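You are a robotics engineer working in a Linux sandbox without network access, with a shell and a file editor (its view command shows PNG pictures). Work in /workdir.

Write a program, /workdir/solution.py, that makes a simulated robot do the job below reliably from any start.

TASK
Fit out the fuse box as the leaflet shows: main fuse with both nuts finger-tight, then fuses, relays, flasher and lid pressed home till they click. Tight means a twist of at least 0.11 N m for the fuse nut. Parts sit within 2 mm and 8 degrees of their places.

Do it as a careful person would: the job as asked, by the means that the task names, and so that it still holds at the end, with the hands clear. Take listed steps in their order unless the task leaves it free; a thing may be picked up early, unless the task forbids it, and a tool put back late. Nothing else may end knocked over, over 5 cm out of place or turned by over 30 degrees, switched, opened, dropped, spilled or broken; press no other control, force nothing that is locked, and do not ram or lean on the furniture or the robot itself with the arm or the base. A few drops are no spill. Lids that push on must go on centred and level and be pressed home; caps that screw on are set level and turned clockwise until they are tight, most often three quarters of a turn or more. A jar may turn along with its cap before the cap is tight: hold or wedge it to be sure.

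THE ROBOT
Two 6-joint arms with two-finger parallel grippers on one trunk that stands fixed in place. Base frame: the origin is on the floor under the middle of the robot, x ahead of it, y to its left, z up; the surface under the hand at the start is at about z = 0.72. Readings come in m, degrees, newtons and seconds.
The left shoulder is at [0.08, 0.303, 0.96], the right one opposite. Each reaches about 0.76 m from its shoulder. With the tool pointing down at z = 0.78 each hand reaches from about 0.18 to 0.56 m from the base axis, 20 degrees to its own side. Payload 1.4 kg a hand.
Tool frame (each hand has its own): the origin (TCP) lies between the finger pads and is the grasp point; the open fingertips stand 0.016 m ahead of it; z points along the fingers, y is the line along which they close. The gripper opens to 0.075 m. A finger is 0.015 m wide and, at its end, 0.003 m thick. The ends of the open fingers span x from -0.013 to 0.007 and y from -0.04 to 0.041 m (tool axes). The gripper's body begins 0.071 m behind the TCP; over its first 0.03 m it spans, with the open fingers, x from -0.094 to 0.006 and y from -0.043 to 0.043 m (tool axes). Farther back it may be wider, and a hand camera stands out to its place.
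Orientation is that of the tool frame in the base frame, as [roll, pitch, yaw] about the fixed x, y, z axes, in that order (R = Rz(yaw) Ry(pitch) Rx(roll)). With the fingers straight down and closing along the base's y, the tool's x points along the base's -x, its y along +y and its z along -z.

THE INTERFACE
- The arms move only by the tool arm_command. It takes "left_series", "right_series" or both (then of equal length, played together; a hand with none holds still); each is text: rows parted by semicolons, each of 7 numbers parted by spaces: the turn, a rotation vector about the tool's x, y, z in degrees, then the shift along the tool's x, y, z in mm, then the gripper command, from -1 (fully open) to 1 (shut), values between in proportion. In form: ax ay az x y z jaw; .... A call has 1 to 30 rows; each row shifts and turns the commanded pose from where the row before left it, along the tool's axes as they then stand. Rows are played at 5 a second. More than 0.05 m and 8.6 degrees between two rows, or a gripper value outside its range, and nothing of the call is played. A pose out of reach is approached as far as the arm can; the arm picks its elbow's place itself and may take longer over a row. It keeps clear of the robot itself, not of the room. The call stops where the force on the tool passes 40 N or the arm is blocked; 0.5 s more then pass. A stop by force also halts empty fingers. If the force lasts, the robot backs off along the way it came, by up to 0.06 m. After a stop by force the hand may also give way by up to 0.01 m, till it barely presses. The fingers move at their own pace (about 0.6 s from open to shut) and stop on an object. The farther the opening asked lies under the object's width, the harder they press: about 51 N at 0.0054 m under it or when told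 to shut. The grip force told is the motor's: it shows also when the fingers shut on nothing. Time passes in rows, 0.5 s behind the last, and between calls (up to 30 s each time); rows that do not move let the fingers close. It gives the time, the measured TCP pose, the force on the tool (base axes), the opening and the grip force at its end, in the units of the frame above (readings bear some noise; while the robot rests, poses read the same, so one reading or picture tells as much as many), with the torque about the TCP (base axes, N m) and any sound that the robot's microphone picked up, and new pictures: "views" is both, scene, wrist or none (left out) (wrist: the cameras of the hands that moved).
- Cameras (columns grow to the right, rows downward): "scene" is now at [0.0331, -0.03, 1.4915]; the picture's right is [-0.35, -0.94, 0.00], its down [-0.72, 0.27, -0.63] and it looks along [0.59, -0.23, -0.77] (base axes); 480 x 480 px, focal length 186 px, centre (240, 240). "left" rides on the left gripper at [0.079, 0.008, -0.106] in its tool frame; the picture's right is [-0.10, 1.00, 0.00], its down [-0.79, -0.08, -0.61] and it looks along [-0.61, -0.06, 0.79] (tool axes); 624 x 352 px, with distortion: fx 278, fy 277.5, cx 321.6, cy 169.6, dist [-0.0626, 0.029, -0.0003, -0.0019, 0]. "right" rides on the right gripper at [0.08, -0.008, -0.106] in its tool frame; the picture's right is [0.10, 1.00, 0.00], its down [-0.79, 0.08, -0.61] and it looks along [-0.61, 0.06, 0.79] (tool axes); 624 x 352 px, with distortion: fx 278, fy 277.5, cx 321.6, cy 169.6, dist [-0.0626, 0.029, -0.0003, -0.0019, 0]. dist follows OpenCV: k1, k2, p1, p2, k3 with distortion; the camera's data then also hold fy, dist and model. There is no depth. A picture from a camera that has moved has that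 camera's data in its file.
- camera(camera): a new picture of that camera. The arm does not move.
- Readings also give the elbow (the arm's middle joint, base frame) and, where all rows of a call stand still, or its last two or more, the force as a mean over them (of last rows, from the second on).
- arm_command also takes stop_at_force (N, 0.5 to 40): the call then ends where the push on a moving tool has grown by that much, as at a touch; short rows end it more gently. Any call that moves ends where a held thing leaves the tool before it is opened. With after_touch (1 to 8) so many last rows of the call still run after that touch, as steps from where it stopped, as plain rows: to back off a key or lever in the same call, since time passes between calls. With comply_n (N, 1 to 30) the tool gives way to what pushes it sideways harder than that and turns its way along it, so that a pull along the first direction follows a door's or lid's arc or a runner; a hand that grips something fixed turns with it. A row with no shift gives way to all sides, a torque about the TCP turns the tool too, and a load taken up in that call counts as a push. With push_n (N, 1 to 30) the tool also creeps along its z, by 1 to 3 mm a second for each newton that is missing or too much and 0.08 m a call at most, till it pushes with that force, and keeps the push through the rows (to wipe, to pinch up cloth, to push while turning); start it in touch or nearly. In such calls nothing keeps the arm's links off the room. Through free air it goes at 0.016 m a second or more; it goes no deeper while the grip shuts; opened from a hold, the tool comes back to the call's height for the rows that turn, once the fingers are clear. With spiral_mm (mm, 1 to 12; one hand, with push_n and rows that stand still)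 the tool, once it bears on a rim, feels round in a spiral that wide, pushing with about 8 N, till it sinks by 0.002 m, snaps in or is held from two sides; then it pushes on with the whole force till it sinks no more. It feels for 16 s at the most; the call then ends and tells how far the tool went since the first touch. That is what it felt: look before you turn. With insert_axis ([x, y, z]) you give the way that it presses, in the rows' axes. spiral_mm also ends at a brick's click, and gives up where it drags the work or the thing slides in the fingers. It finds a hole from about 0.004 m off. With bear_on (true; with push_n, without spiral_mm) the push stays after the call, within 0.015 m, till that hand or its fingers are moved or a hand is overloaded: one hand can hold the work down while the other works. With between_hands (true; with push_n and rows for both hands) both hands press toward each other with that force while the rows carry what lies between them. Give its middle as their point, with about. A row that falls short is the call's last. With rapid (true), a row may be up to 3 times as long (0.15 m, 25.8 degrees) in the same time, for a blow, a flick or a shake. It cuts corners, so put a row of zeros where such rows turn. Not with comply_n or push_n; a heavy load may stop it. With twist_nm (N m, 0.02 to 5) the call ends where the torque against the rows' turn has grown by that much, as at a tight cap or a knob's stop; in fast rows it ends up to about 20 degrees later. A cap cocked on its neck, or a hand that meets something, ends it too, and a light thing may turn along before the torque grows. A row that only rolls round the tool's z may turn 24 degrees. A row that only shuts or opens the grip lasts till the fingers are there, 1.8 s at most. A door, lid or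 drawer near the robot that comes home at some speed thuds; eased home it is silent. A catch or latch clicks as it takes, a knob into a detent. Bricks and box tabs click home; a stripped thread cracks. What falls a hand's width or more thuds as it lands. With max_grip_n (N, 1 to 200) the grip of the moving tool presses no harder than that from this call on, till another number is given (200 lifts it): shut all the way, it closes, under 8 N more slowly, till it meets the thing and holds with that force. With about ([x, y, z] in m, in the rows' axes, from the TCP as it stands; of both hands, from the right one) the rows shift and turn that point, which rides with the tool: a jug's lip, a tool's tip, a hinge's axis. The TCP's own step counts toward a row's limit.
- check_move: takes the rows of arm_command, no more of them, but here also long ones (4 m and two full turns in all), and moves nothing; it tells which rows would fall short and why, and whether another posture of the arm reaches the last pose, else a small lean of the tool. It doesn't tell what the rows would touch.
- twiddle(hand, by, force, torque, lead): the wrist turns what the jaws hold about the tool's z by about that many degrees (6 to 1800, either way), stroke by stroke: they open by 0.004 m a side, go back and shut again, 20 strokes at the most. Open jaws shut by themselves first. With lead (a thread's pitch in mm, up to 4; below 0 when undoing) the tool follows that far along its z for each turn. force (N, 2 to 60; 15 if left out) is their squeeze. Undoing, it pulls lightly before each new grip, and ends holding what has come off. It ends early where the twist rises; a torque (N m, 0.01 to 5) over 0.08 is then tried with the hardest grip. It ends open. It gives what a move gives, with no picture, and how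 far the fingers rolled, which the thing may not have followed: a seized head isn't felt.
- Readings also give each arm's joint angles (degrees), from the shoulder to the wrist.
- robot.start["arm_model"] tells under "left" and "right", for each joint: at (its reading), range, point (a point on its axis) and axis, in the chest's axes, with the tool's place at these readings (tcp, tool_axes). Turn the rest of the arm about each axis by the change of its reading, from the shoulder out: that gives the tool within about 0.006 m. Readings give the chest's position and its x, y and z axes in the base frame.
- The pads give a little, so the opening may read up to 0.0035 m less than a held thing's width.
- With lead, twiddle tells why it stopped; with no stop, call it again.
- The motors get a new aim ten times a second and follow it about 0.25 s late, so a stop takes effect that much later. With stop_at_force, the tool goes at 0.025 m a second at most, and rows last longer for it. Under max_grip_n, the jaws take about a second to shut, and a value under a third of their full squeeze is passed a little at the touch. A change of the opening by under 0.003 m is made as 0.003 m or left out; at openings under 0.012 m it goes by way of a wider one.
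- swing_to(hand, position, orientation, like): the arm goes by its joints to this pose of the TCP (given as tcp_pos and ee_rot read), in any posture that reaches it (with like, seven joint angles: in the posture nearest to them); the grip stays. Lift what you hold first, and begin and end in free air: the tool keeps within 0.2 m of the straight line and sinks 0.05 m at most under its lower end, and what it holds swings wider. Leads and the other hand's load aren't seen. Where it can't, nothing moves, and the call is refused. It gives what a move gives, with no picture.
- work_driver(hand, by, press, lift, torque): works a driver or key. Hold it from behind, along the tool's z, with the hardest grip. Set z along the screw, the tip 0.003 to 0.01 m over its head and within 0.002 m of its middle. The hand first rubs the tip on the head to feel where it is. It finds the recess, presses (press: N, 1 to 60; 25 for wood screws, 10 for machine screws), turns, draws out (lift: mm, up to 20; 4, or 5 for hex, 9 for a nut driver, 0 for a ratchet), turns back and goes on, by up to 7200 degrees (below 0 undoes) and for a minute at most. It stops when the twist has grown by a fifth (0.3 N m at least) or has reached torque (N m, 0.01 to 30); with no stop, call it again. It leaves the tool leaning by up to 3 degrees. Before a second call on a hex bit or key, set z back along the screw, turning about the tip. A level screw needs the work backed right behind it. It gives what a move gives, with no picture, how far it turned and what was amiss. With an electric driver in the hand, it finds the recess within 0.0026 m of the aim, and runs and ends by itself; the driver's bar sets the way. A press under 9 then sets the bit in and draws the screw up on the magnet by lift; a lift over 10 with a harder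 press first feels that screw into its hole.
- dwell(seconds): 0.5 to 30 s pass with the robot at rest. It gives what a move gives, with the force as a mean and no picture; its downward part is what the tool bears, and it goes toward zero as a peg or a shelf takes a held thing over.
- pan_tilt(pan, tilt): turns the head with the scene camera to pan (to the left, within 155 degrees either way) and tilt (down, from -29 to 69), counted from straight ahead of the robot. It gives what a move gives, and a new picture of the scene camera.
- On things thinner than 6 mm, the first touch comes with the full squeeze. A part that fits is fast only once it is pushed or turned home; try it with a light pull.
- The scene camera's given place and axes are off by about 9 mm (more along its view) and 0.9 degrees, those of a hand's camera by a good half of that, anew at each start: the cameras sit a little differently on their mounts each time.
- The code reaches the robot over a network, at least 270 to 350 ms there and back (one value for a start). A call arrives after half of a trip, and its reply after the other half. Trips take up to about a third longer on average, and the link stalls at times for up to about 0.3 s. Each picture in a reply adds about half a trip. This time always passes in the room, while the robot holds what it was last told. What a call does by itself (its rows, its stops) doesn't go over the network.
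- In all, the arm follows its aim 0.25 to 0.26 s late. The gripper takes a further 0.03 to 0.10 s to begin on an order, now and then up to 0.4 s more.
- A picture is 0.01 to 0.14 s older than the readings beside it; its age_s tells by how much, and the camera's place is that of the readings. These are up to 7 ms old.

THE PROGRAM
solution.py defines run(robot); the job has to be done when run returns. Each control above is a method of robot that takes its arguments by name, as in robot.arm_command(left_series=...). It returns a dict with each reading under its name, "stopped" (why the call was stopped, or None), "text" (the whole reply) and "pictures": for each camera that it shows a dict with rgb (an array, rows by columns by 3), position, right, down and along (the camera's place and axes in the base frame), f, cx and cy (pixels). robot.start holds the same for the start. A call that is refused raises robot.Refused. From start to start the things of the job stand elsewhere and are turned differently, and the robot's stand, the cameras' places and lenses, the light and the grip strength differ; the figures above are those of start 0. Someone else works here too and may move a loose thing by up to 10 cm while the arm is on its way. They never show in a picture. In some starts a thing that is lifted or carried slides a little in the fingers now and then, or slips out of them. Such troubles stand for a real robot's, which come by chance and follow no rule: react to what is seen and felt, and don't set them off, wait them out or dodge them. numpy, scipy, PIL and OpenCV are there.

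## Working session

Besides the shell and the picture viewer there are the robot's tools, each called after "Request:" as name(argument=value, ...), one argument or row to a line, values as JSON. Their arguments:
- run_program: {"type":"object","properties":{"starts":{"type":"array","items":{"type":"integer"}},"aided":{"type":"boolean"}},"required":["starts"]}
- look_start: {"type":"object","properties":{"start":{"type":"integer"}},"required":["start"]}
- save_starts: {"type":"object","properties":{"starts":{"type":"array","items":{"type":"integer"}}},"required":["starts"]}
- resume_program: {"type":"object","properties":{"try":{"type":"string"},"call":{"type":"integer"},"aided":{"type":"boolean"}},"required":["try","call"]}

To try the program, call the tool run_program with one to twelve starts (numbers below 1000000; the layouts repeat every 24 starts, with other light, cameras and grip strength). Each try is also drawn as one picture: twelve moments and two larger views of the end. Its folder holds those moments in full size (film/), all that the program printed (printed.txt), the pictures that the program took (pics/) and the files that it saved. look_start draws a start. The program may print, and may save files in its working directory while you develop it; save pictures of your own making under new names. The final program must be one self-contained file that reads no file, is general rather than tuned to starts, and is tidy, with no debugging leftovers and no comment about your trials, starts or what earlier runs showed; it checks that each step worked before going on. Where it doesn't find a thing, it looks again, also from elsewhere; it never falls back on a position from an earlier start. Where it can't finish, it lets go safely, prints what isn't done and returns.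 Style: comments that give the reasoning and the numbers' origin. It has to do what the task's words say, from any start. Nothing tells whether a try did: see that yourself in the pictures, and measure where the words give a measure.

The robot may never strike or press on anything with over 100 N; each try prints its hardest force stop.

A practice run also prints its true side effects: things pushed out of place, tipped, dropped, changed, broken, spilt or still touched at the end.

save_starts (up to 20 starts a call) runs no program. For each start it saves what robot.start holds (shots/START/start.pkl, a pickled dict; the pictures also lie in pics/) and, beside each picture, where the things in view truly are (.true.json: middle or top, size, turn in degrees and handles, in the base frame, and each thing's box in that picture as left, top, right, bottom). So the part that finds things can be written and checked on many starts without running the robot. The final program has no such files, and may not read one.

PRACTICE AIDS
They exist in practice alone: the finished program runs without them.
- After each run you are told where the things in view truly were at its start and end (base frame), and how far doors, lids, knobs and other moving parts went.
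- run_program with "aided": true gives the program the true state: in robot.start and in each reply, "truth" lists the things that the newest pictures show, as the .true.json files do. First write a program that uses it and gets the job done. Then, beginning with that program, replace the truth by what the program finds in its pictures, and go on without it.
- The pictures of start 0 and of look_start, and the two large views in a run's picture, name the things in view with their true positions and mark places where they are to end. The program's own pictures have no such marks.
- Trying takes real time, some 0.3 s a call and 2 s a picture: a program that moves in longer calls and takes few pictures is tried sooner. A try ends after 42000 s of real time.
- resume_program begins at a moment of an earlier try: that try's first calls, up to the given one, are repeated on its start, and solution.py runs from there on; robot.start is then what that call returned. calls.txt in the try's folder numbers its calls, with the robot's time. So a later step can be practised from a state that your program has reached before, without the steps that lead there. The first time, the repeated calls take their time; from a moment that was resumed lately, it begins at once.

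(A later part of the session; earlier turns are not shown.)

```bash
cd /workdir; cat src/s3_box.py src/s3k_kinds.py src/s4_cal.py
```

```text
# ---------------------------------------------------------------- the fuse box
# Box frame: origin in the middle of the top, x to the back (the blade fuses are in front), y to the
# left.  All figures were measured on a mosaic of hand-camera pictures of the top.

BOX_HALF = np.array([67.5, 95.0]) * MM
BOX_HEIGHT = 28 * MM
# The white print: centre of brightness x, y, middle x, y, size x, y and amount of white (mm, mm2).
MARKS = np.array(
    [(23.97, 70.16, 23.5, 70.1, 10.8, 22.0, 105), (24.43, 23.09, 23.5, 23.1, 10.8, 21.2, 95),
     (24.17, -23.89, 23.5, -23.9, 10.8, 22.0, 107), (23.71, -70.47, 23.7, -69.7, 5.0, 27.3, 63),
     (-12.36, 74.46, -12.3, 74.3, 6.4, 14.2, 38), (-12.40, 36.23, -12.3, 36.3, 6.4, 14.4, 38),
     (-16.34, -42.46, -16.3, -42.8, 5.8, 36.3, 106)]
    + [(x, y, -60.3, 70 - 20 * k, 6.6, 4.8 if white < 20 else 9.2, white) for k, (x, y, white) in enumerate(
        [(-60.48, 69.84, 27), (-60.44, 49.80, 27), (-60.36, 29.97, 29), (-60.43, 9.79, 27),
         (-60.29, -10.05, 30), (-60.37, -30.19, 29), (-60.21, -49.81, 17), (-60.32, -69.87, 30)])])
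MARK_POINTS = np.c_[MARKS[:, :2] * MM, np.zeros(len(MARKS))]
STUDS = np.array([(0.5, -18.0, 0.0), (0.5, -68.0, 0.0)]) * MM
STUD_TOP = 19 * MM
CASE = brick((-71, -98.5, -28), (71, 98.5, 0), None)
FLANGES = brick((-60, -119, -28), (60, 119, -24), None)
BOLTS = [prism(5.5, -24, -20, None, 8, at) for at in itertools.product((-45, 45), (-110, 110))]
POSTS = [prism(4, 0, STUD_TOP / MM, None, 8, stud[:2] / MM) for stud in STUDS]
# A wooden parts block is mounted beside the box.  Behind them stands the leaflet, leaning back by 36 degrees.
BLOCK = brick((-74, -359, -28), (94, -151, -12), None)
LEAFLET = brick((0, -210, 0), (60, 210, 330), None)
LEAFLET_LEAN = turn(y=36 * DEG)


def sketch_box(xs, ys):
    """The box's top as a grey picture over a grid of the box frame."""
    P = grid(xs, ys)[..., :2]
    image = np.where((np.abs(P) < BOX_HALF).all(-1), 0.0, 0.35)
    for _, _, x, y, dx, dy, white in MARKS:
        image[(np.abs(P / MM - (x, y)) < (dx / 2, dy / 2)).all(-1)] = white / (dx * dy)
    return image.astype(np.float32)


def best_matches(image, draw, yaws, count=1, valid=None):
    """Correlates `image` with the templates draw(yaw); returns (score, yaw, row, column) peaks."""
    scores = []
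    for yaw in yaws:
        template = draw(yaw)
        pad = [(n // 2, n // 2) for n in template.shape[:2]] + [(0, 0)] * (image.ndim - 2)
        scores.append(cv2.matchTemplate(np.pad(image, pad), template, cv2.TM_CCORR) / np.linalg.norm(template))
    scores, peaks = np.array(scores), []
    for _ in range(count):
        k, row, column = np.unravel_index(scores.argmax(), scores.shape)
        peaks.append((scores[k, row, column], yaws[k], row, column))
        scores[:, max(0, row - 20):row + 20, max(0, column - 20):column + 20] = -np.inf
    return peaks


def box_candidates(view, bench):
    """Likely box poses in a head picture: a dark slab with the brown parts block on its right."""
    cell = 4 * MM
    xs, ys = np.arange(0.2, 0.9, cell), np.arange(-0.7, 0.7, cell)
    uv = view.project(grid(xs, ys, bench + 0.02))
    logs = np.log(view.sample(uv) + 8)
    planes = np.dstack([logs.mean(2), 2 * (logs[..., 0] - logs[..., 2])])
    planes -= np.median(planes[40:110, 90:260], axis=(0, 1))
    planes = np.clip(planes, -0.8, 0.8) * view.sample(uv, view.free)[..., None]

    def draw(yaw):
        P = np.abs(apply(turn(z=-yaw), grid(*[np.arange(-90, 91) * cell] * 2))[..., None, :2] - [(0, 0), (0.01, -0.255)])
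        box, block = ((P[..., k, :] < half).all(-1) for k, half in enumerate((BOX_HALF, (0.084, 0.104))))
        around = (P[..., 0, :] < BOX_HALF + 0.04).all(-1) & ~box
        return (box[..., None] * [-1, -0.7] + around[..., None] * [0.6, 0.4] + block[..., None] * [0, 0.6]).astype(np.float32)

    peaks = best_matches(planes.astype(np.float32), draw, np.arange(-60, 61, 4) * DEG, 3)
    return [shift(xs[row], ys[column], bench + BOX_HEIGHT) @ turn(z=yaw) for _, yaw, row, column in peaks]


def search_marks(view, box):
    """The box's pose as this view has it, searched up to 70 mm and 14 degrees around `box`."""
    cell = 1.5 * MM
    xs, ys = np.arange(-100, 101) * cell, np.arange(-120, 121) * cell
    best = None
    for rise in (-0.015, 0.0, 0.015):
        uv = view.project(apply(box, grid(xs, ys, rise)))
        grey, free = view.sample(uv).min(-1), view.sample(uv, view.free)
        ground = cv2.morphologyEx(cv2.GaussianBlur(grey, (0, 0), 0.7), cv2.MORPH_OPEN, np.ones((11, 11)))
        dark = ground < np.percentile(grey[60:140, 70:170], 30) * 1.5 + 5
        marks = cv2.GaussianBlur(np.clip((grey - ground) / (ground + 30), 0, 1.5) * dark * free, (0, 0), 1.5)
        top = cv2.GaussianBlur(sketch_box(xs[50:-50], ys[50:-50]) * (np.abs(grid(xs[50:-50], ys[50:-50])[..., :2]) < BOX_HALF).all(-1),
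                               (0, 0), 1.5)
        top -= cv2.GaussianBlur(top, (0, 0), 6)
        middle = (top.shape[1] // 2, top.shape[0] // 2)
        peak = best_matches(marks, lambda yaw: cv2.warpAffine(top, cv2.getRotationMatrix2D(middle, yaw / DEG, 1), top.shape[::-1]),
                            np.arange(-14, 15, 2) * DEG)[0]
        if best is None or peak[0] > best[0]:
            best = peak[0], box @ shift(xs[peak[2]], ys[peak[3]], rise) @ turn(z=peak[1])
    return best[1]


def measure_marks(view, box, free, margin):
    """Centres of brightness of the marks that lie in plain sight: their numbers and pixels.

    Blur does not move such a centre.  A mark that is partly covered shows too little or too much
    white, compared with the others, and is left out.
    """
    found = []
    for k, (_, _, x, y, dx, dy, white) in enumerate(MARKS):
        xs, ys = (c + np.arange(-n, n + 1) * 0.4 for c, n in ((x, int((dx / 2 + margin) / 0.4)), (y, int((dy / 2 + margin) / 0.4))))
        P = grid(xs * MM, ys * MM)
        uv = view.project(apply(box, P))
        if view.sample(uv, free).min() < 1:
            continue
        grey = view.sample(uv).min(-1)
        ground = np.percentile(np.r_[grey[0], grey[-1], grey[:, 0], grey[:, -1]], 40)
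        weight = np.clip(grey - ground - 0.08 * (grey.max() - ground), 0, None)
        if grey.max() > 1.25 * ground + 8:
            centre = (P * weight[..., None]).sum((0, 1)) / weight.sum()
            found.append((k, weight.sum() / white, *view.project(apply(box, centre))))
    found = np.array(found).reshape(-1, 4)
    if len(found):
        found = found[np.abs(np.log(found[:, 1] / np.median(found[:, 1]))) < 0.45]
    return found[:, 0].astype(int), found[:, 2:]


def sight_box(view, box, covers=(), loose=False):
    """The box's pose as this view has it, starting from `box`; None if too few marks fit.

    `covers` are convex bodies in the box frame that may hide marks.  With `loose` the start is
    taken to be rough in all six degrees of freedom; otherwise height and tilt are trusted more.
    """
    prior = np.array([20, 20, 20, 100, 100, 100] if loose else [4, 4, 1.0, 5, 5, 15]) * MM
    d = np.zeros(6)
    for margin in (4.0, 3.5, 3.0, 2.8, 2.8) if loose else (3.3, 2.8, 2.8):
        seen = nudge(box, d)
        free = view.free * view.outside([apply(seen, body) for body in [post.corners for post in POSTS] + list(covers)])
        marks, uv = measure_marks(view, seen, free, margin)
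        if len(marks) < 4:
            return None
        fit = least_squares(lambda x: np.r_[(view.project(apply(nudge(box, x * prior), MARK_POINTS[marks])) - uv).ravel() / 0.3, x],
                            d / prior, loss="soft_l1", max_nfev=15)
        d = fit.x * prior
    good = np.linalg.norm(fit.fun[:-6].reshape(-1, 2), axis=1) < 2.5
    view.marks = marks[good], uv[good]
    if good.sum() < max(4, 0.6 * len(marks)) or (loose and good.sum() < 7):
        return None
    return nudge(box, d)


# ---------------------------------------------------------------- the parts
# A part's frame has its origin in the middle of its body; when it is fitted, its axes are the box's,
# and its head points up.  Sizes were measured with the hand cameras.

X, Y, Z = np.eye(3)
# The flat of a finger near its tip, in the tool frame.
PAD = np.array([(x, 0, 16 - s) for s in np.arange(0, 26, 0.5) for x in np.arange(6, -7.1 - 1.1 * s, -0.5)]) * MM


class Grip:
    """A way to hold a part: closing along `across` from the side `up`, with the tool leaning by `lean`.

    The fingers reach `depth` under the part's face.  They are centred on it, or else they leave
    `out` of its head free for the other hand.  `G` is the tool's pose in the part's frame.
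    """

    def __init__(self, kind, up, across, lean, depth, out=None):
        self.touch = depth > np.ptp(kind.body.corners @ up) - 0.5 * MM      # the fingertips go down to the bench
        if kind.name == "main" and up[2] > 0.5 and abs(across[1]) > 0.5:
            depth = min(depth, 10.5 * MM)                                    # or to the main fuse's tabs
        self.up, self.lean, self.depth = up, lean, depth
        corners = kind.shape.corners if abs(across[2]) > 0.5 else kind.body.corners
        low, high = (corners @ across).min(), (corners @ across).max()
        self.width = high - low
        R = rot((0, -lean, 0))
        pad = PAD @ R.T
        sunk = depth - pad[:, 2].max()
        touching = pad[pad[:, 2] + sunk > 0, 0]
        along = -touching.mean() if out is None else kind.half[2] - out - touching.max()
        face = pose(up * (kind.body.corners @ up).max() + across * (low + high) / 2, np.array([np.cross(up, across), across, -up]).T)
        self.G = face @ pose((along, 0, sunk), R)


class Kind:
    """A sort of part.

    ups    directions that can point up when it lies, one of each set that looks alike
    depth  how far below its head the fingers hold it when they fit it (mm)
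    entry  how far above its seat it first meets the box (mm)
    turns  how many turns about its z fit its seat
    """

    def __init__(self, name, solids, ups, depth, entry, turns=2, outline=None):
        self.name, self.shape, self.ups = name, Shape(*solids), np.array(ups, float)
        self.body, self.colour = solids[0], solids[0].colour
        self.half = self.body.corners.max(0)
        self.depth, self.entry = depth * MM, entry * MM
        self.turns = np.array([turn(z=2 * np.pi * k / turns) for k in range(turns)])
        self.bulk = Shape(*solids, outline) if outline else self.shape
        self.flat = name in ("nut", "main", "lid")        # fitted as it lies; the others lie on their side

    def resting(self, up, x, y, yaw, level):
        """Poses on a level surface; `yaw` is the heading of the head, or else of the part's x."""
        ahead = X if abs(up[2]) > 0.5 else Z
        R = Rotation.from_rotvec(np.multiply.outer(yaw, UP)).as_matrix() @ np.array([ahead, np.cross(up, ahead), up])
        return poses(np.stack(np.broadcast_arrays(x, y, level - (self.bulk.corners @ up).min()), -1), R)

    def up(self, T):
        """The direction of the part that points up at the pose T."""
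        if self.name == "flasher" and abs(T[2, 2]) < 0.7:
            return unit(T[2, :3] * (1, 1, 0))
        normals = self.body.planes[:, :3]
        return normals[(normals @ T[2, :3]).argmax()].round(6)

    def acrosses(self, up):
        """The directions along which the fingers can close, coming from `up`."""
        if abs(up[2]) < 0.5:
            lines = [Z] if self.name == "nut" else [np.cross(Z, up), Z]
        elif self.name == "nut":
            lines = [rot((0, 0, k * 60 * DEG)) @ Y for k in range(3)]
        else:
            lines = [Y, X]
        return [sign * line for line in lines for sign in (1, -1)]

    def deepest(self, up):
        """How deep the fingers go for a part that lies on the bench."""
        height = np.ptp(self.shape.corners @ up)
        return self.depth if up[2] > 0.5 else height if height < 8 * MM else min(height - 2 * MM, 21 * MM)

    def top_grips(self):
        """Grips for fitting it."""
        return [Grip(self, Z, across, lean * DEG, self.depth) for across in self.acrosses(Z) for lean in (0, 10, 20, 30, 40, 48, -15, -30)]

    def side_grips(self, up):
        """Grips for offering it to the other hand."""
        return [Grip(self, up, np.cross(Z, up), lean * DEG, self.deepest(up), self.depth + 0.5 * MM) for lean in (0, -15, -30, 12)]

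    def any_grips(self, up):
        """Grips for moving it."""
        return [Grip(self, up, across, lean * DEG, self.deepest(up) * share)
                for across in self.acrosses(up) for lean in (0, 15, 30, 40, 50, -20, -40) for share in (1.0, 0.7)]


def centred(size, colour, at=(0, 0, 0)):
    return brick(np.array(at) - np.array(size) / 2, np.array(at) + np.array(size) / 2, colour)


def blade(colour):
    pins = [centred((5.2, 0.7, 6.5), "neutral", (x, 0, -9.4)) for x in (-4.65, 4.65)]
    return Kind("blade", [centred((19.1, 5.1, 12.3), colour)] + pins, [Y, X, -Z, Z], 7, 6.5)


def cartridge(colour):
    return Kind("cartridge", [centred((12, 14, 22), colour)], [X, Y, Z], 7, 9)


def relay(colour):
    pins = [centred((0.8, 6.3, 11), "warm", (8.4, 0, -18))]
    pins += [centred((6.3, 0.8, 11), "warm", (x, y, -18)) for x, y in ((0, 8.4), (0, -8.4), (-8.0, 0))]
    return Kind("relay", [centred((28, 28, 25), colour)] + pins, [Y, -Z, Z], 11, 11, turns=1)


KINDS = {**{colour + " blade": blade(colour) for colour in ("red", "blue", "yellow", "green", "warm")},
         **{colour + " cartridge": cartridge(colour) for colour in ("pink", "green")},
         **{colour + " relay": relay(colour) for colour in ("neutral", "blue")},
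         "flasher": Kind("flasher", [prism(14, -13, 13, "neutral")] + [centred((6.3, 0.8, 11), "warm", (0, y, -18.5)) for y in (-5, 5)],
                         [Y, -Z, Z], 11, 11),
         "nut": Kind("nut", [prism(7.5, -5, 5, "neutral", 6)], [Z, Y], 10, 14.2, turns=24),
         "main": Kind("main", [centred((18, 26, 12), "neutral")] + [centred((16, 21, 1.5), "warm", (0, y, -5.25)) for y in (-23.5, 23.5)],
                      [Z, -Z, X], 12, 16),
         "lid": Kind("lid", [centred((12, 50, 16), "dark")], [Z], 16, 10, outline=brick((-71, -98.5, -51), (71, 98.5, -8), None))}


class Part:
    """One part of the job.  `seat` is its pose in the box frame when it is fitted."""

    def __init__(self, name, kind, x, y, z):
        self.name, self.kind, self.seat = name, KINDS[kind], shift(x * MM, y * MM, z * MM)
        self.T = None           # where it was last seen
        self.fitted = False


def parts_list():
    """The parts in the order of the leaflet."""
    blades = [("10 A", "red"), ("15 A", "blue"), ("20 A", "yellow"), ("10 A", "red"),
              ("30 A", "green"), ("15 A", "blue"), ("5 A", "warm"), ("20 A", "yellow")]
    return [Part("main fuse", "main", 0.5, -43, 9.3), Part("left nut", "nut", 0.5, -18, 9.8), Part("right nut", "nut", 0.5, -68, 9.8),
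            Part("30 A cartridge", "pink cartridge", 0.6, 74, 2), Part("40 A cartridge", "green cartridge", 0.6, 36, 2),
            Part("horn relay", "neutral relay", 43.5, 70.1, 12.5), Part("fan relay", "blue relay", 43.5, 23.1, 12.5),
            Part("pump relay", "neutral relay", 43.5, -23.9, 12.5), Part("flasher", "flasher", 43.5, -70, 13),
            *[Part("%s fuse of slot %d" % (rating, k + 1), colour + " blade", -43.4, 70 - 20 * k, 6.15)
              for k, (rating, colour) in enumerate(blades)],
            Part("lid", "lid", 0, 0, 41)]


# ---------------------------------------------------------------- calibration
# The readings are some degrees and millimetres off, anew at each start.  Pictures of the box from a
# dozen postures give each joint's error, the camera's place on the gripper and the box's pose.

# Spread of the unknowns: those of `Hand.set_errors`; the box's x, y, z and yaw.
ARM_SPREAD = np.r_[np.array([0.2, 0.25, 0.25, 2.5, 1.5, 2]) * DEG, np.array([3, 3, 5]) * MM, [0.35 * DEG] * 3,
                   [1.7 * MM] * 3, [0.22 * DEG] * 2]
BOX_SPREAD = np.array([30 * MM, 30 * MM, 0.5 * MM, 6 * DEG])
PLAY = np.array([0.1, 0.04, 0.04, 0.06, 0.08, 0.08]) * DEG     # of each joint, unseen by its motor


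def mark_errors(hand, view, box, q):
    view.T = hand.tool(q) @ hand.eye
    return (view.project(apply(box, MARK_POINTS[view.marks[0]])) - view.marks[1]).ravel()


def whitener(hand, view, box):
    """Weights for a picture's mark errors: the joints' play moves all of its marks together."""
    errors = np.array([mark_errors(hand, view, box, view.q + d) for d in np.vstack([np.zeros(6), np.diag(PLAY)])])
    sway = errors[1:] - errors[0]
    return np.linalg.inv(np.linalg.cholesky(sway.T @ sway + 0.2 ** 2 * np.eye(sway.shape[1])))


def calibrate(hands, box, bench):
    """Fits the hands to their sightings of the box; returns the box."""
    hands = [hand for hand in hands if hand.sightings]
    weights = [[whitener(hand, view, box) for view in hand.sightings] for hand in hands]
    origin = shift(z=bench + BOX_HEIGHT - box[2, 3]) @ box

    def unpack(x):
        for hand, errors in zip(hands, x[4:].reshape(len(hands), -1)):
            hand.set_errors(errors * ARM_SPREAD)
        d = x[:4] * BOX_SPREAD
        return origin @ shift(*d[:3]) @ turn(z=d[3])

    def misfit(x):
        box, parts = unpack(x), [x]
        for hand, weight in zip(hands, weights):
            parts += [W @ mark_errors(hand, view, box, view.q) for view, W in zip(hand.sightings, weight)]
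        return np.concatenate(parts)

    start = np.concatenate([np.zeros(4)] + [hand.errors / ARM_SPREAD for hand in hands])
    fit = least_squares(misfit, start, loss="soft_l1", f_scale=2.5, max_nfev=8, ftol=1e-3)
    box = unpack(fit.x)
    for hand in hands: log('cal', hand.side, len(hand.sightings), hand.errors / np.repeat([DEG, MM, DEG, MM, DEG], [6, 3, 3, 3, 2]), box[:3, 3] / MM, '%.2f %.2f' % (heading(box[:, 0]) / DEG, fit.fun.std()))  #DBG
    return box
```

```bash
cd /workdir; cat src/s4v_vision.py src/s5_room.py
```

```text
# ---------------------------------------------------------------- finding things in pictures
# Colours are told as logarithms against the bench's own colour, which cancels the light and the
# camera's cast: red over green, green over blue, brightness.

PALETTE = {"red": [(0.94, -0.02, -0.4), (0.6, -0.07, -0.1)], "pink": [(0.37, -0.32, 0.25)],
           "blue": [(-0.67, -0.62, -0.15), (-0.46, -0.63, -0.25), (-0.33, -0.45, 0.1)], "green": [(-0.77, 0.35, -0.25), (-0.5, 0.18, 0.0)],
           "yellow": [(0.08, 0.99, 0.0), (0.04, 0.62, 0.1)], "warm": [(0.12, 0.2, 0.1), (0.3, 0.25, -0.1), (0.1, 0.35, -0.2)],
           "neutral": [(-0.02, -0.08, -1.3), (-0.07, -0.17, -0.8), (-0.07, -0.17, -0.3), (-0.07, -0.16, 0.2)],
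           "bench": [(0.0, 0.0, 0.1), (0.0, 0.0, -0.45)], "flange": [(-0.31, -0.27, -0.6)]}
BRIGHTNESS_WEIGHT = 0.12        # shadows change brightness eight times as much as they change hue


def classify(view, bench, flanges):
    """For each colour, a map from 1 (surely not) to 255 (surely so); 128 where nothing is seen.
    The masks tell where the bench and the box's flanges should be.  The light changes from place to place."""
    logs = np.log(cv2.GaussianBlur(view.rgb, (0, 0), 0.6).astype(np.float32) + 8)
    logs -= np.median(logs[bench if bench.sum() > 500 else view.free > 0][::7], 0)
    plain = (bench & (np.ptp(logs, axis=2) < 0.2))[::8, ::8, None].astype(np.float32)
    light = cv2.GaussianBlur(logs[::8, ::8] * plain, (0, 0), 6) / (cv2.GaussianBlur(plain, (0, 0), 6)[..., None] + 0.05)
    logs -= cv2.resize(light, logs.shape[1::-1])
    planes = logs[..., 0] - logs[..., 1], logs[..., 1] - logs[..., 2], logs.mean(2)
    distances = np.sqrt([np.min([(planes[0] - a) ** 2 + (planes[1] - b) ** 2 + (BRIGHTNESS_WEIGHT * (planes[2] - c)) ** 2
                                 for a, b, c in samples], 0) for samples in PALETTE.values()])
    distances[-1] += ~flanges
    best, second = np.partition(distances, 1, axis=0)[:2]
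    maps = {"dark": -5 * (planes[2] + 0.3), "shade": planes[2] / 2}
    for name, own in zip(list(PALETTE)[:-2], distances):
        rival = np.where(own == best, second, best)
        maps[name] = 2.5 * (rival - own) / (rival + own)
    view.colours = {name: (128.5 + np.clip(values, -1, 1) * view.free * 127).astype(np.uint8) for name, values in maps.items()}


def evidence(views, points, colours):
    """For a grid of points, how surely they have each colour (-1 to 1); near and steep views count most."""
    total, weights = np.zeros((len(colours),) + points.shape[:2]), 1.0
    for view in views:
        rays = (points - view.centre).astype(np.float32)
        uv = view.pixels(rays @ view.T[:3, :3].astype(np.float32))
        weight = view.sample(uv, view.free) * (rays @ view.T[:3, 2] > 0) * rays[..., 2] ** 2 / (rays ** 2).sum(-1) ** 2.5
        total += weight * np.array([view.colour(uv, colour) for colour in colours])
        weights = weights + weight
    return (total / weights).astype(np.float32)


def coverage(shape, T, views):
    """For each of the shape's colours and the poses T: its area in the pictures, and how much of that
    has the colour and has not."""
    sums = np.zeros((3, len(shape.skin), len(T)))
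    ends = np.array([shape.solids[0].corners.min(0), shape.solids[0].corners.max(0)], np.float32)
    for view in views:
        M = (inv(view.T) @ T).astype(np.float32)
        towards = -np.einsum("nij,ni->nj", M[:, :3, :3], M[:, :3, 3])
        towards /= np.linalg.norm(towards, axis=1, keepdims=True)
        for k, (colour, (points, normals)) in enumerate(shape.skin.items()):
            area = (towards @ normals.T).clip(0)
            some = area.any(0)
            points, area = points[some], area[:, some]
            if k > 0:        # pins may lie behind the body
                reach = (ends[:, None, None] - points) / (towards[:, None] + 1e-9)
                area *= reach.min(0).max(-1).clip(0) > reach.max(0).min(-1)
            if len(points):
                match = area * view.colour(view.pixels(points @ M[:, :3, :3].transpose(0, 2, 1) + M[:, None, :3, 3]), colour)
                sums[:, k] += area.sum(1), match.clip(0).sum(1), -match.clip(None, 0).sum(1)
    return sums


def agreement(shape, T, views):
    _, right, wrong = coverage(shape, T, views)
    return (right - wrong).sum(0)


def overlap(shape, T, views):
    """How well a pose accounts for a patch of colour, from 0 to 1: the colour fills it and ends at it,
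    and the pins are where they should be.  What is unseen counts half against it."""
    size = 1 + min(0.5, 10 * MM / (shape.high - shape.low).max())
    area, right, wrong = coverage(shape, np.array([T, T @ np.diag([size, size, size, 1])]), views) + 1e-9
    filled = (2 * right / (area + right + wrong))[:, 0]
    own, wider = right.sum(0)
    beyond = np.clip((wider * size ** 2 - own) / (own * (size ** 2 - 1)), 0, 1)
    pins = 0.6 if shape.solids[0].colour == "neutral" else 0.2        # much else is grey
    return filled[0] * (1 - pins * max(0, 1 - filled[-1] / 0.4)) * (1 - beyond)


def evolve(score, T, spread, rounds=5, count=100):
    """Random search for the pose that scores best, from the poses T, along the base's axes."""
    random = np.random.default_rng(0)
    values = score(T)
    for k in range(rounds):
        best = np.argsort(-values)[:6]
        d = random.normal(size=(count, 6)) * spread * 0.62 ** k
        parents = T[best[np.arange(count) % len(best)]]
        children = poses(parents[:, :3, 3] + d[:, :3], Rotation.from_rotvec(d[:, 3:]).as_matrix() @ parents[:, :3, :3])
        T, values = np.concatenate([T[best], children]), np.r_[values[best], score(children)]
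    return T[values.argmax()]


def visible_edges(shape, T, view, covers):
    """The shape's edge points that the view shows, their directions, and weights: an outline is
    seen more surely than a crease."""
    points, directions, one, two = shape.edges
    eye = apply(inv(T), view.centre)
    front = [((eye - points) * n).sum(1) > 0 for n in (one, two)]
    weights = np.where(front[0] != front[1], 1.0, 0.4 * (front[0] & ((one * two).sum(1) < 0.7)))
    keep = np.flatnonzero(weights)
    for solid, S in [(solid, T) for solid in shape.solids] + list(covers):
        keep = keep[~solid.hides(apply(inv(S) @ T, points[keep]), apply(inv(S), view.centre))]
    if len(keep):
        keep = keep[view.sample(view.project(apply(T, points[keep]))[None], view.free)[0] > 0]
    return points[keep], directions[keep], weights[keep]


def edge_profiles(view, T, points, directions, offsets):
    """The pictures' contrast across the edges, at the given offsets in pixels."""
    uv = view.project(apply(T, points))
    along = view.project(apply(T, points + 0.1 * MM * directions)) - uv
    along /= np.linalg.norm(along, axis=1, keepdims=True) + 1e-12
    across = along[:, ::-1] * (1, -1)
    line = uv[:, None] + across[:, None] * offsets[:, None]
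    step = sum(np.sqrt(view.sample(line + (k * along + 0.6 * side * across)[:, None]) + 4) * side for k in (-1, 0, 1) for side in (-1, 1))
    return uv, across, np.linalg.norm(step, axis=2) / 3


def fit_edges(shape, T, views, spread, axes=np.eye(3), covers=(), reach=3.0):
    """Draws a pose onto the edges in the pictures.  `spread` tells how far it may be off, along and
    about `axes`.  Returns the pose and the mean contrast along the edges."""
    F = pose(T[:3, 3], axes)
    offsets = np.arange(-2.5 * reach, 2.5 * reach + 0.1, 0.5)

    def place(x):
        return F @ pose(x[:3] * spread[:3], rot(x[3:] * spread[3:])) @ inv(F) @ T

    x, contrast = np.zeros(6), 0.0
    for widths in (reach * np.array([1, 1, 0.7, 0.7]), np.array([1.4, 1.4, 1.0, 1.0, 1.0])):
        here, rows = place(x), []
        for view in views:
            points, directions, weights = visible_edges(shape, here, view, covers)
            if len(points):
                uv, across, profiles = edge_profiles(view, here, points, directions, offsets)
                J = [((view.project(apply(place(x + 0.01 * e), points)) - uv) * across).sum(1) * 100 for e in np.eye(6)]
                rows.append(np.c_[np.transpose(J), weights, profiles])
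        if not rows:
            return T, 0.0
        J, weights, profiles = np.hsplit(np.vstack(rows), [6, 7])
        start, weights = x.copy(), weights[:, 0]
        for width in np.repeat(widths, 2):
            gap = offsets - (J @ (x - start))[:, None]
            pull = profiles ** 3 * np.exp(-0.5 * (gap / width) ** 2)
            strength = np.cbrt(pull.max(1))
            w = weights * np.minimum(strength / (np.median(strength) + 1e-9), 1) ** 2 / width ** 2
            error = (pull * gap).sum(1) / (pull.sum(1) + 1e-12)
            x += np.linalg.solve(J.T * w @ J + np.eye(6), J.T @ (w * error) - x)
        contrast = np.average(np.minimum(strength, 1.5), weights=weights)
    return place(x), contrast


# ---------------------------------------------------------------- moving about the bench

PLATE = brick((-100, -520, 820), (150, 520, 905), None)      # the part of the robot that carries the arms


def bounds(body, T):
    """A body at the pose T as an obstacle: the pose of its middle and its half size."""
    low, high = body.corners.min(0), body.corners.max(0)
    return T @ pose((low + high) / 2), (high - low) / 2


def clearances(T, points, radii, solids):
    """For each of the poses T, the least room between the points that ride on it and the solids."""
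    room = np.full(len(T), 0.05, np.float32)
    world = points @ T[:, :3, :3].transpose(0, 2, 1).astype(np.float32) + T[:, None, :3, 3].astype(np.float32)
    low, high = world.min((0, 1)) - 0.1, world.max((0, 1)) + 0.1
    for S, half in solids:
        extent = np.abs(S[:3, :3]) @ half
        if (S[:3, 3] + extent < low).any() or (S[:3, 3] - extent > high).any():
            continue
        outside = np.abs((world - S[:3, 3].astype(np.float32)) @ S[:3, :3].astype(np.float32)) - half.astype(np.float32)
        inside = np.minimum(np.maximum(np.maximum(outside[..., 0], outside[..., 1]), outside[..., 2]), 0)
        np.maximum(outside, 0, out=outside)
        room = np.minimum(room, (np.sqrt(np.einsum("npd,npd->np", outside, outside)) + inside - radii).min(1))
    return room


class Room:
    """What is known of the bench, and the moves that keep clear of it."""

    def __init__(self, robot):
        self.robot = robot
        self.hands = [Hand(robot, "left"), Hand(robot, "right")]
        self.bench = 0.72           # as the task gives it, until the pictures tell it better
        self.box = self.leaflet = None
        self.parts = parts_list()

    def nearest_first(self, point):
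        return sorted(self.hands, key=lambda hand: np.linalg.norm(hand.shoulder - point))

    def other(self, hand):
        return self.hands[hand is self.hands[0]]

    def solids(self, without=()):
        if self.leaflet is None:        # until the bench is known, keep high and in front
            bodies = [(brick((235, -400, -30), (500, 600, 300), None), self.box), (brick((-600, -900, -30), (600, 900, 35), None), self.box)]
        else:                           # another leaflet stands left of ours
            bodies = [(body, self.box) for body in [CASE, FLANGES, BLOCK] + BOLTS + POSTS]
            bodies += [(LEAFLET, self.leaflet), (LEAFLET, self.leaflet @ shift(0.01, 0.42))]
        held = [hand.load for hand in self.hands]
        bodies += [(body, part.T) for part in self.parts if part.T is not None and part not in [*without, *held] for body in part.kind.bulk.solids]
        return [bounds(body, T) for body, T in bodies + [(PLATE, np.eye(4))]]

    def room(self, hand, T, opening=None, without=(), floor=True):
        """Clearance of the gripper, and of what it holds, at each of the poses T."""
        points, radii = gripper_points(round(hand.opening if opening is None else opening, 3))
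        if hand.load is not None and hand.load not in without:
            skin = apply(hand.grip, hand.load.kind.bulk.edges[0, ::3]).astype(np.float32)
            points, radii = np.vstack([points, skin]), np.r_[radii, np.zeros(len(skin), np.float32)]
        T = np.reshape(T, (-1, 4, 4))
        room = clearances(T, points, radii, self.solids(without))
        if floor:
            room = np.minimum(room, (T[:, 2, :3] @ points.T + T[:, 2, 3:] - radii).min(1) - self.bench)
        return room

    def first_clear(self, hand, T, cost, needed, elbow=BENT, **options):
        """The postures for the poses T that are in reach and clear of things, cheapest first."""
        q = hand.postures(T, elbow)
        fine = np.flatnonzero(~np.isnan(q[:, 0]))
        fine = fine[np.argsort(cost(q)[fine])]
        for first in range(0, len(fine), 16):
            some = fine[first:first + 16]
            yield from q[some[self.room(hand, T[some], **options) > needed]]

    def route(self, hand, goal, start=None):
        """A joint path to the posture `goal` that keeps 20 mm from everything where it can."""
        start = hand.q if start is None else start
        ends = np.array([hand.tool(start), hand.tool(goal)])
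        needed = min(20 * MM, self.room(hand, ends).min()) - 2 * MM
        best = None
        for rise in (0.0, 0.03, 0.06, 0.1, 0.15):
            stops = [start]
            for T in ends:
                up = max(0.0, ends[:, 2, 3].min() + rise - T[2, 3])
                for inward in (0.0, 0.4, 1.0):       # a stretched arm can rise only by drawing in
                    q = hand.postures(pose(up * (UP - inward * unit((T[:3, 3] - hand.shoulder) * (1, 1, 0)))) @ T, STRETCHED, DEG)
                    if up > 0 and not np.isnan(q[0]):
                        stops.append(q)
                        break
            path = [q for a, b in zip(stops, stops[1:] + [goal]) for q in hand.arc(b, a)]
            halves = [(a + b) / 2 for a, b in zip([start] + path, path)]
            room = min(self.room(hand, [hand.tool(q) for q in qs]).min() for qs in (path, halves))
            if best is None or room > best[0]:
                best = room, path
            if room > needed:
                break
        if best[0] < min(needed, 4 * MM):
            raise Trouble("no clear way for the %s arm" % hand.side)
        return best[1]

    def travel(self, hand, goal, alone=True):
        if alone:
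            self.park(self.other(hand))
        hand.follow(self.route(hand, goal))

    def park(self, hand):
        """Out to the side, where the hand is in the way of neither the other one nor the head."""
        side = np.sign(hand.shoulder[1])
        goal = hand.solve(pose((0.26, side * 0.42, self.bench + 0.23), attitudes(side * 30 * DEG)))
        if np.abs(goal - hand.q).max() > 4 * DEG:
            hand.follow(hand.arc(goal) if self.box is None else self.route(hand, goal))

    def view_poses(self, hand, target, distance, lean, roll, side=0.0, off=20 * DEG):
        """Tool poses that show `target` from `distance`, `off` away from the fingers' direction."""
        R = attitudes(heading(target - hand.shoulder), lean, roll, side)
        sight = R @ [-np.sin(off), 0, np.cos(off)]
        return poses(target - sight * distance[:, None] - R @ hand.eye[:3, 3], R), sight

    def view_posture(self, hand, target, near, needed=25 * MM, way=-UP):
        """A posture that shows `target` from about the distance `near`, looking along `way`; or None."""
        distance, lean, roll, side = combinations(near * np.array([1, 1.15, 1.3, 1.5, 1.8]), np.arange(-30, 56, 5) * DEG,
                                                  np.arange(-90, 91, 30) * DEG, np.array([-15, 0, 15]) * DEG)
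        T, sight = self.view_poses(hand, target, distance, lean, roll, side)
        cost = np.log(distance / np.clip(sight @ way, 0.05, 1) ** 2) + 0.05 * np.abs(roll) + 0.2 * np.abs(side)
        return next(self.first_clear(hand, T, lambda q: cost + 0.1 * np.abs(q[:, 5] - hand.q[5]), needed), None)

    def look(self, hand):
        hand.play([hand.command], views="wrist")       # the arm creeps on for a moment after a move
        return hand.view(hand.reply["pictures"][hand.side])

    def picture(self, hand, posture):
        """A view from a posture.  If the arm stops short, the view is as good for being known."""
        try:
            self.travel(hand, posture)
        except Trouble as trouble:
            log('picture:', trouble, hand.reply['text'][-300:])  #DBG
        return self.look(hand)

    def pictures(self, targets, near):
        """Views of points, each given with the way to look along it.  One hand does its share first."""
        views = []
        for hand in sorted(self.hands, key=lambda hand: abs(hand.tool()[1, 3])):
            own = [(point, way) for point, way in targets if self.nearest_first(point)[0] is hand]
            while own:
                point, way = own.pop(int(np.argmin([np.linalg.norm(point - hand.tool()[:3, 3]) for point, _ in own])))
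                posture = self.view_posture(hand, point, near, way=way)
                if posture is not None:
                    views.append(self.picture(hand, posture))
        return views

    # -- finding the box, and calibrating the arms on it

    def scene(self, pan=0.0, tilt=55.0):
        view = View(self.robot.pan_tilt(pan=pan, tilt=tilt)["pictures"]["scene"])
        keep_view(view)  #DBG
        return view

    def sight(self, hand, view):
        """Measures the box's marks in a picture, for the calibration."""
        seen = sight_box(view, self.box, loose=True) if len(hand.sightings) > 3 else None
        if seen is None:
            seen = sight_box(view, search_marks(view, self.box), loose=True)
        if seen is not None:
            view.rgb = view.free = None
            hand.sightings.append(view)
        return seen

    def find_box(self):
        for pan in (0.0, -20.0, 20.0):
            for box in box_candidates(self.scene(pan), self.bench):
                self.box = box
                hand = self.nearest_first(box[:3, 3])[0]
                posture = self.view_posture(hand, box[:3, 3], 0.28, 48 * MM)
                seen = None if posture is None else self.sight(hand, self.picture(hand, posture))
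                if seen is not None:
                    self.box = calibrate([hand], box, self.bench)
                    return
                self.park(hand)
        raise Trouble("the fuse box was not found")

    def study_box(self, hand, count=12):
        """Looks at the box from postures that differ as much as the arm allows."""
        target = self.box[:3, 3]
        distance, lean, roll, side = combinations([0.21, 0.26, 0.31], np.arange(-30, 46, 7.5) * DEG,
                                                  np.arange(-100, 101, 25) * DEG, np.arange(-30, 31, 15) * DEG)
        T, sight = self.view_poses(hand, target, distance, lean, roll, side)
        steep = sight[:, 2] < -0.6
        if not hand.sightings:
            self.sight(hand, self.picture(hand, self.view_posture(hand, target, 0.28, 48 * MM)))
            self.box = calibrate([hand], self.box, self.bench)
        options = np.array(list(self.first_clear(hand, T[steep], lambda q: q[:, 0], 45 * MM)))
        weights = np.array([1, 1, 1, 1, 1, 0.5])
        chosen = [hand.q]
        while len(chosen) < count:
            chosen.append(options[np.linalg.norm((options[:, None] - chosen) * weights, axis=2).min(1).argmax()])
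        chosen = chosen[1:]
        while chosen:
            posture = chosen.pop(int(np.argmin([np.linalg.norm(q - hand.q) for q in chosen])))
            if self.sight(hand, self.picture(hand, posture)) is not None and len(hand.sightings) in (2, 4, 7):
                calibrate([hand], self.box, self.bench)
        self.box = calibrate(self.hands, self.box, self.bench)
```

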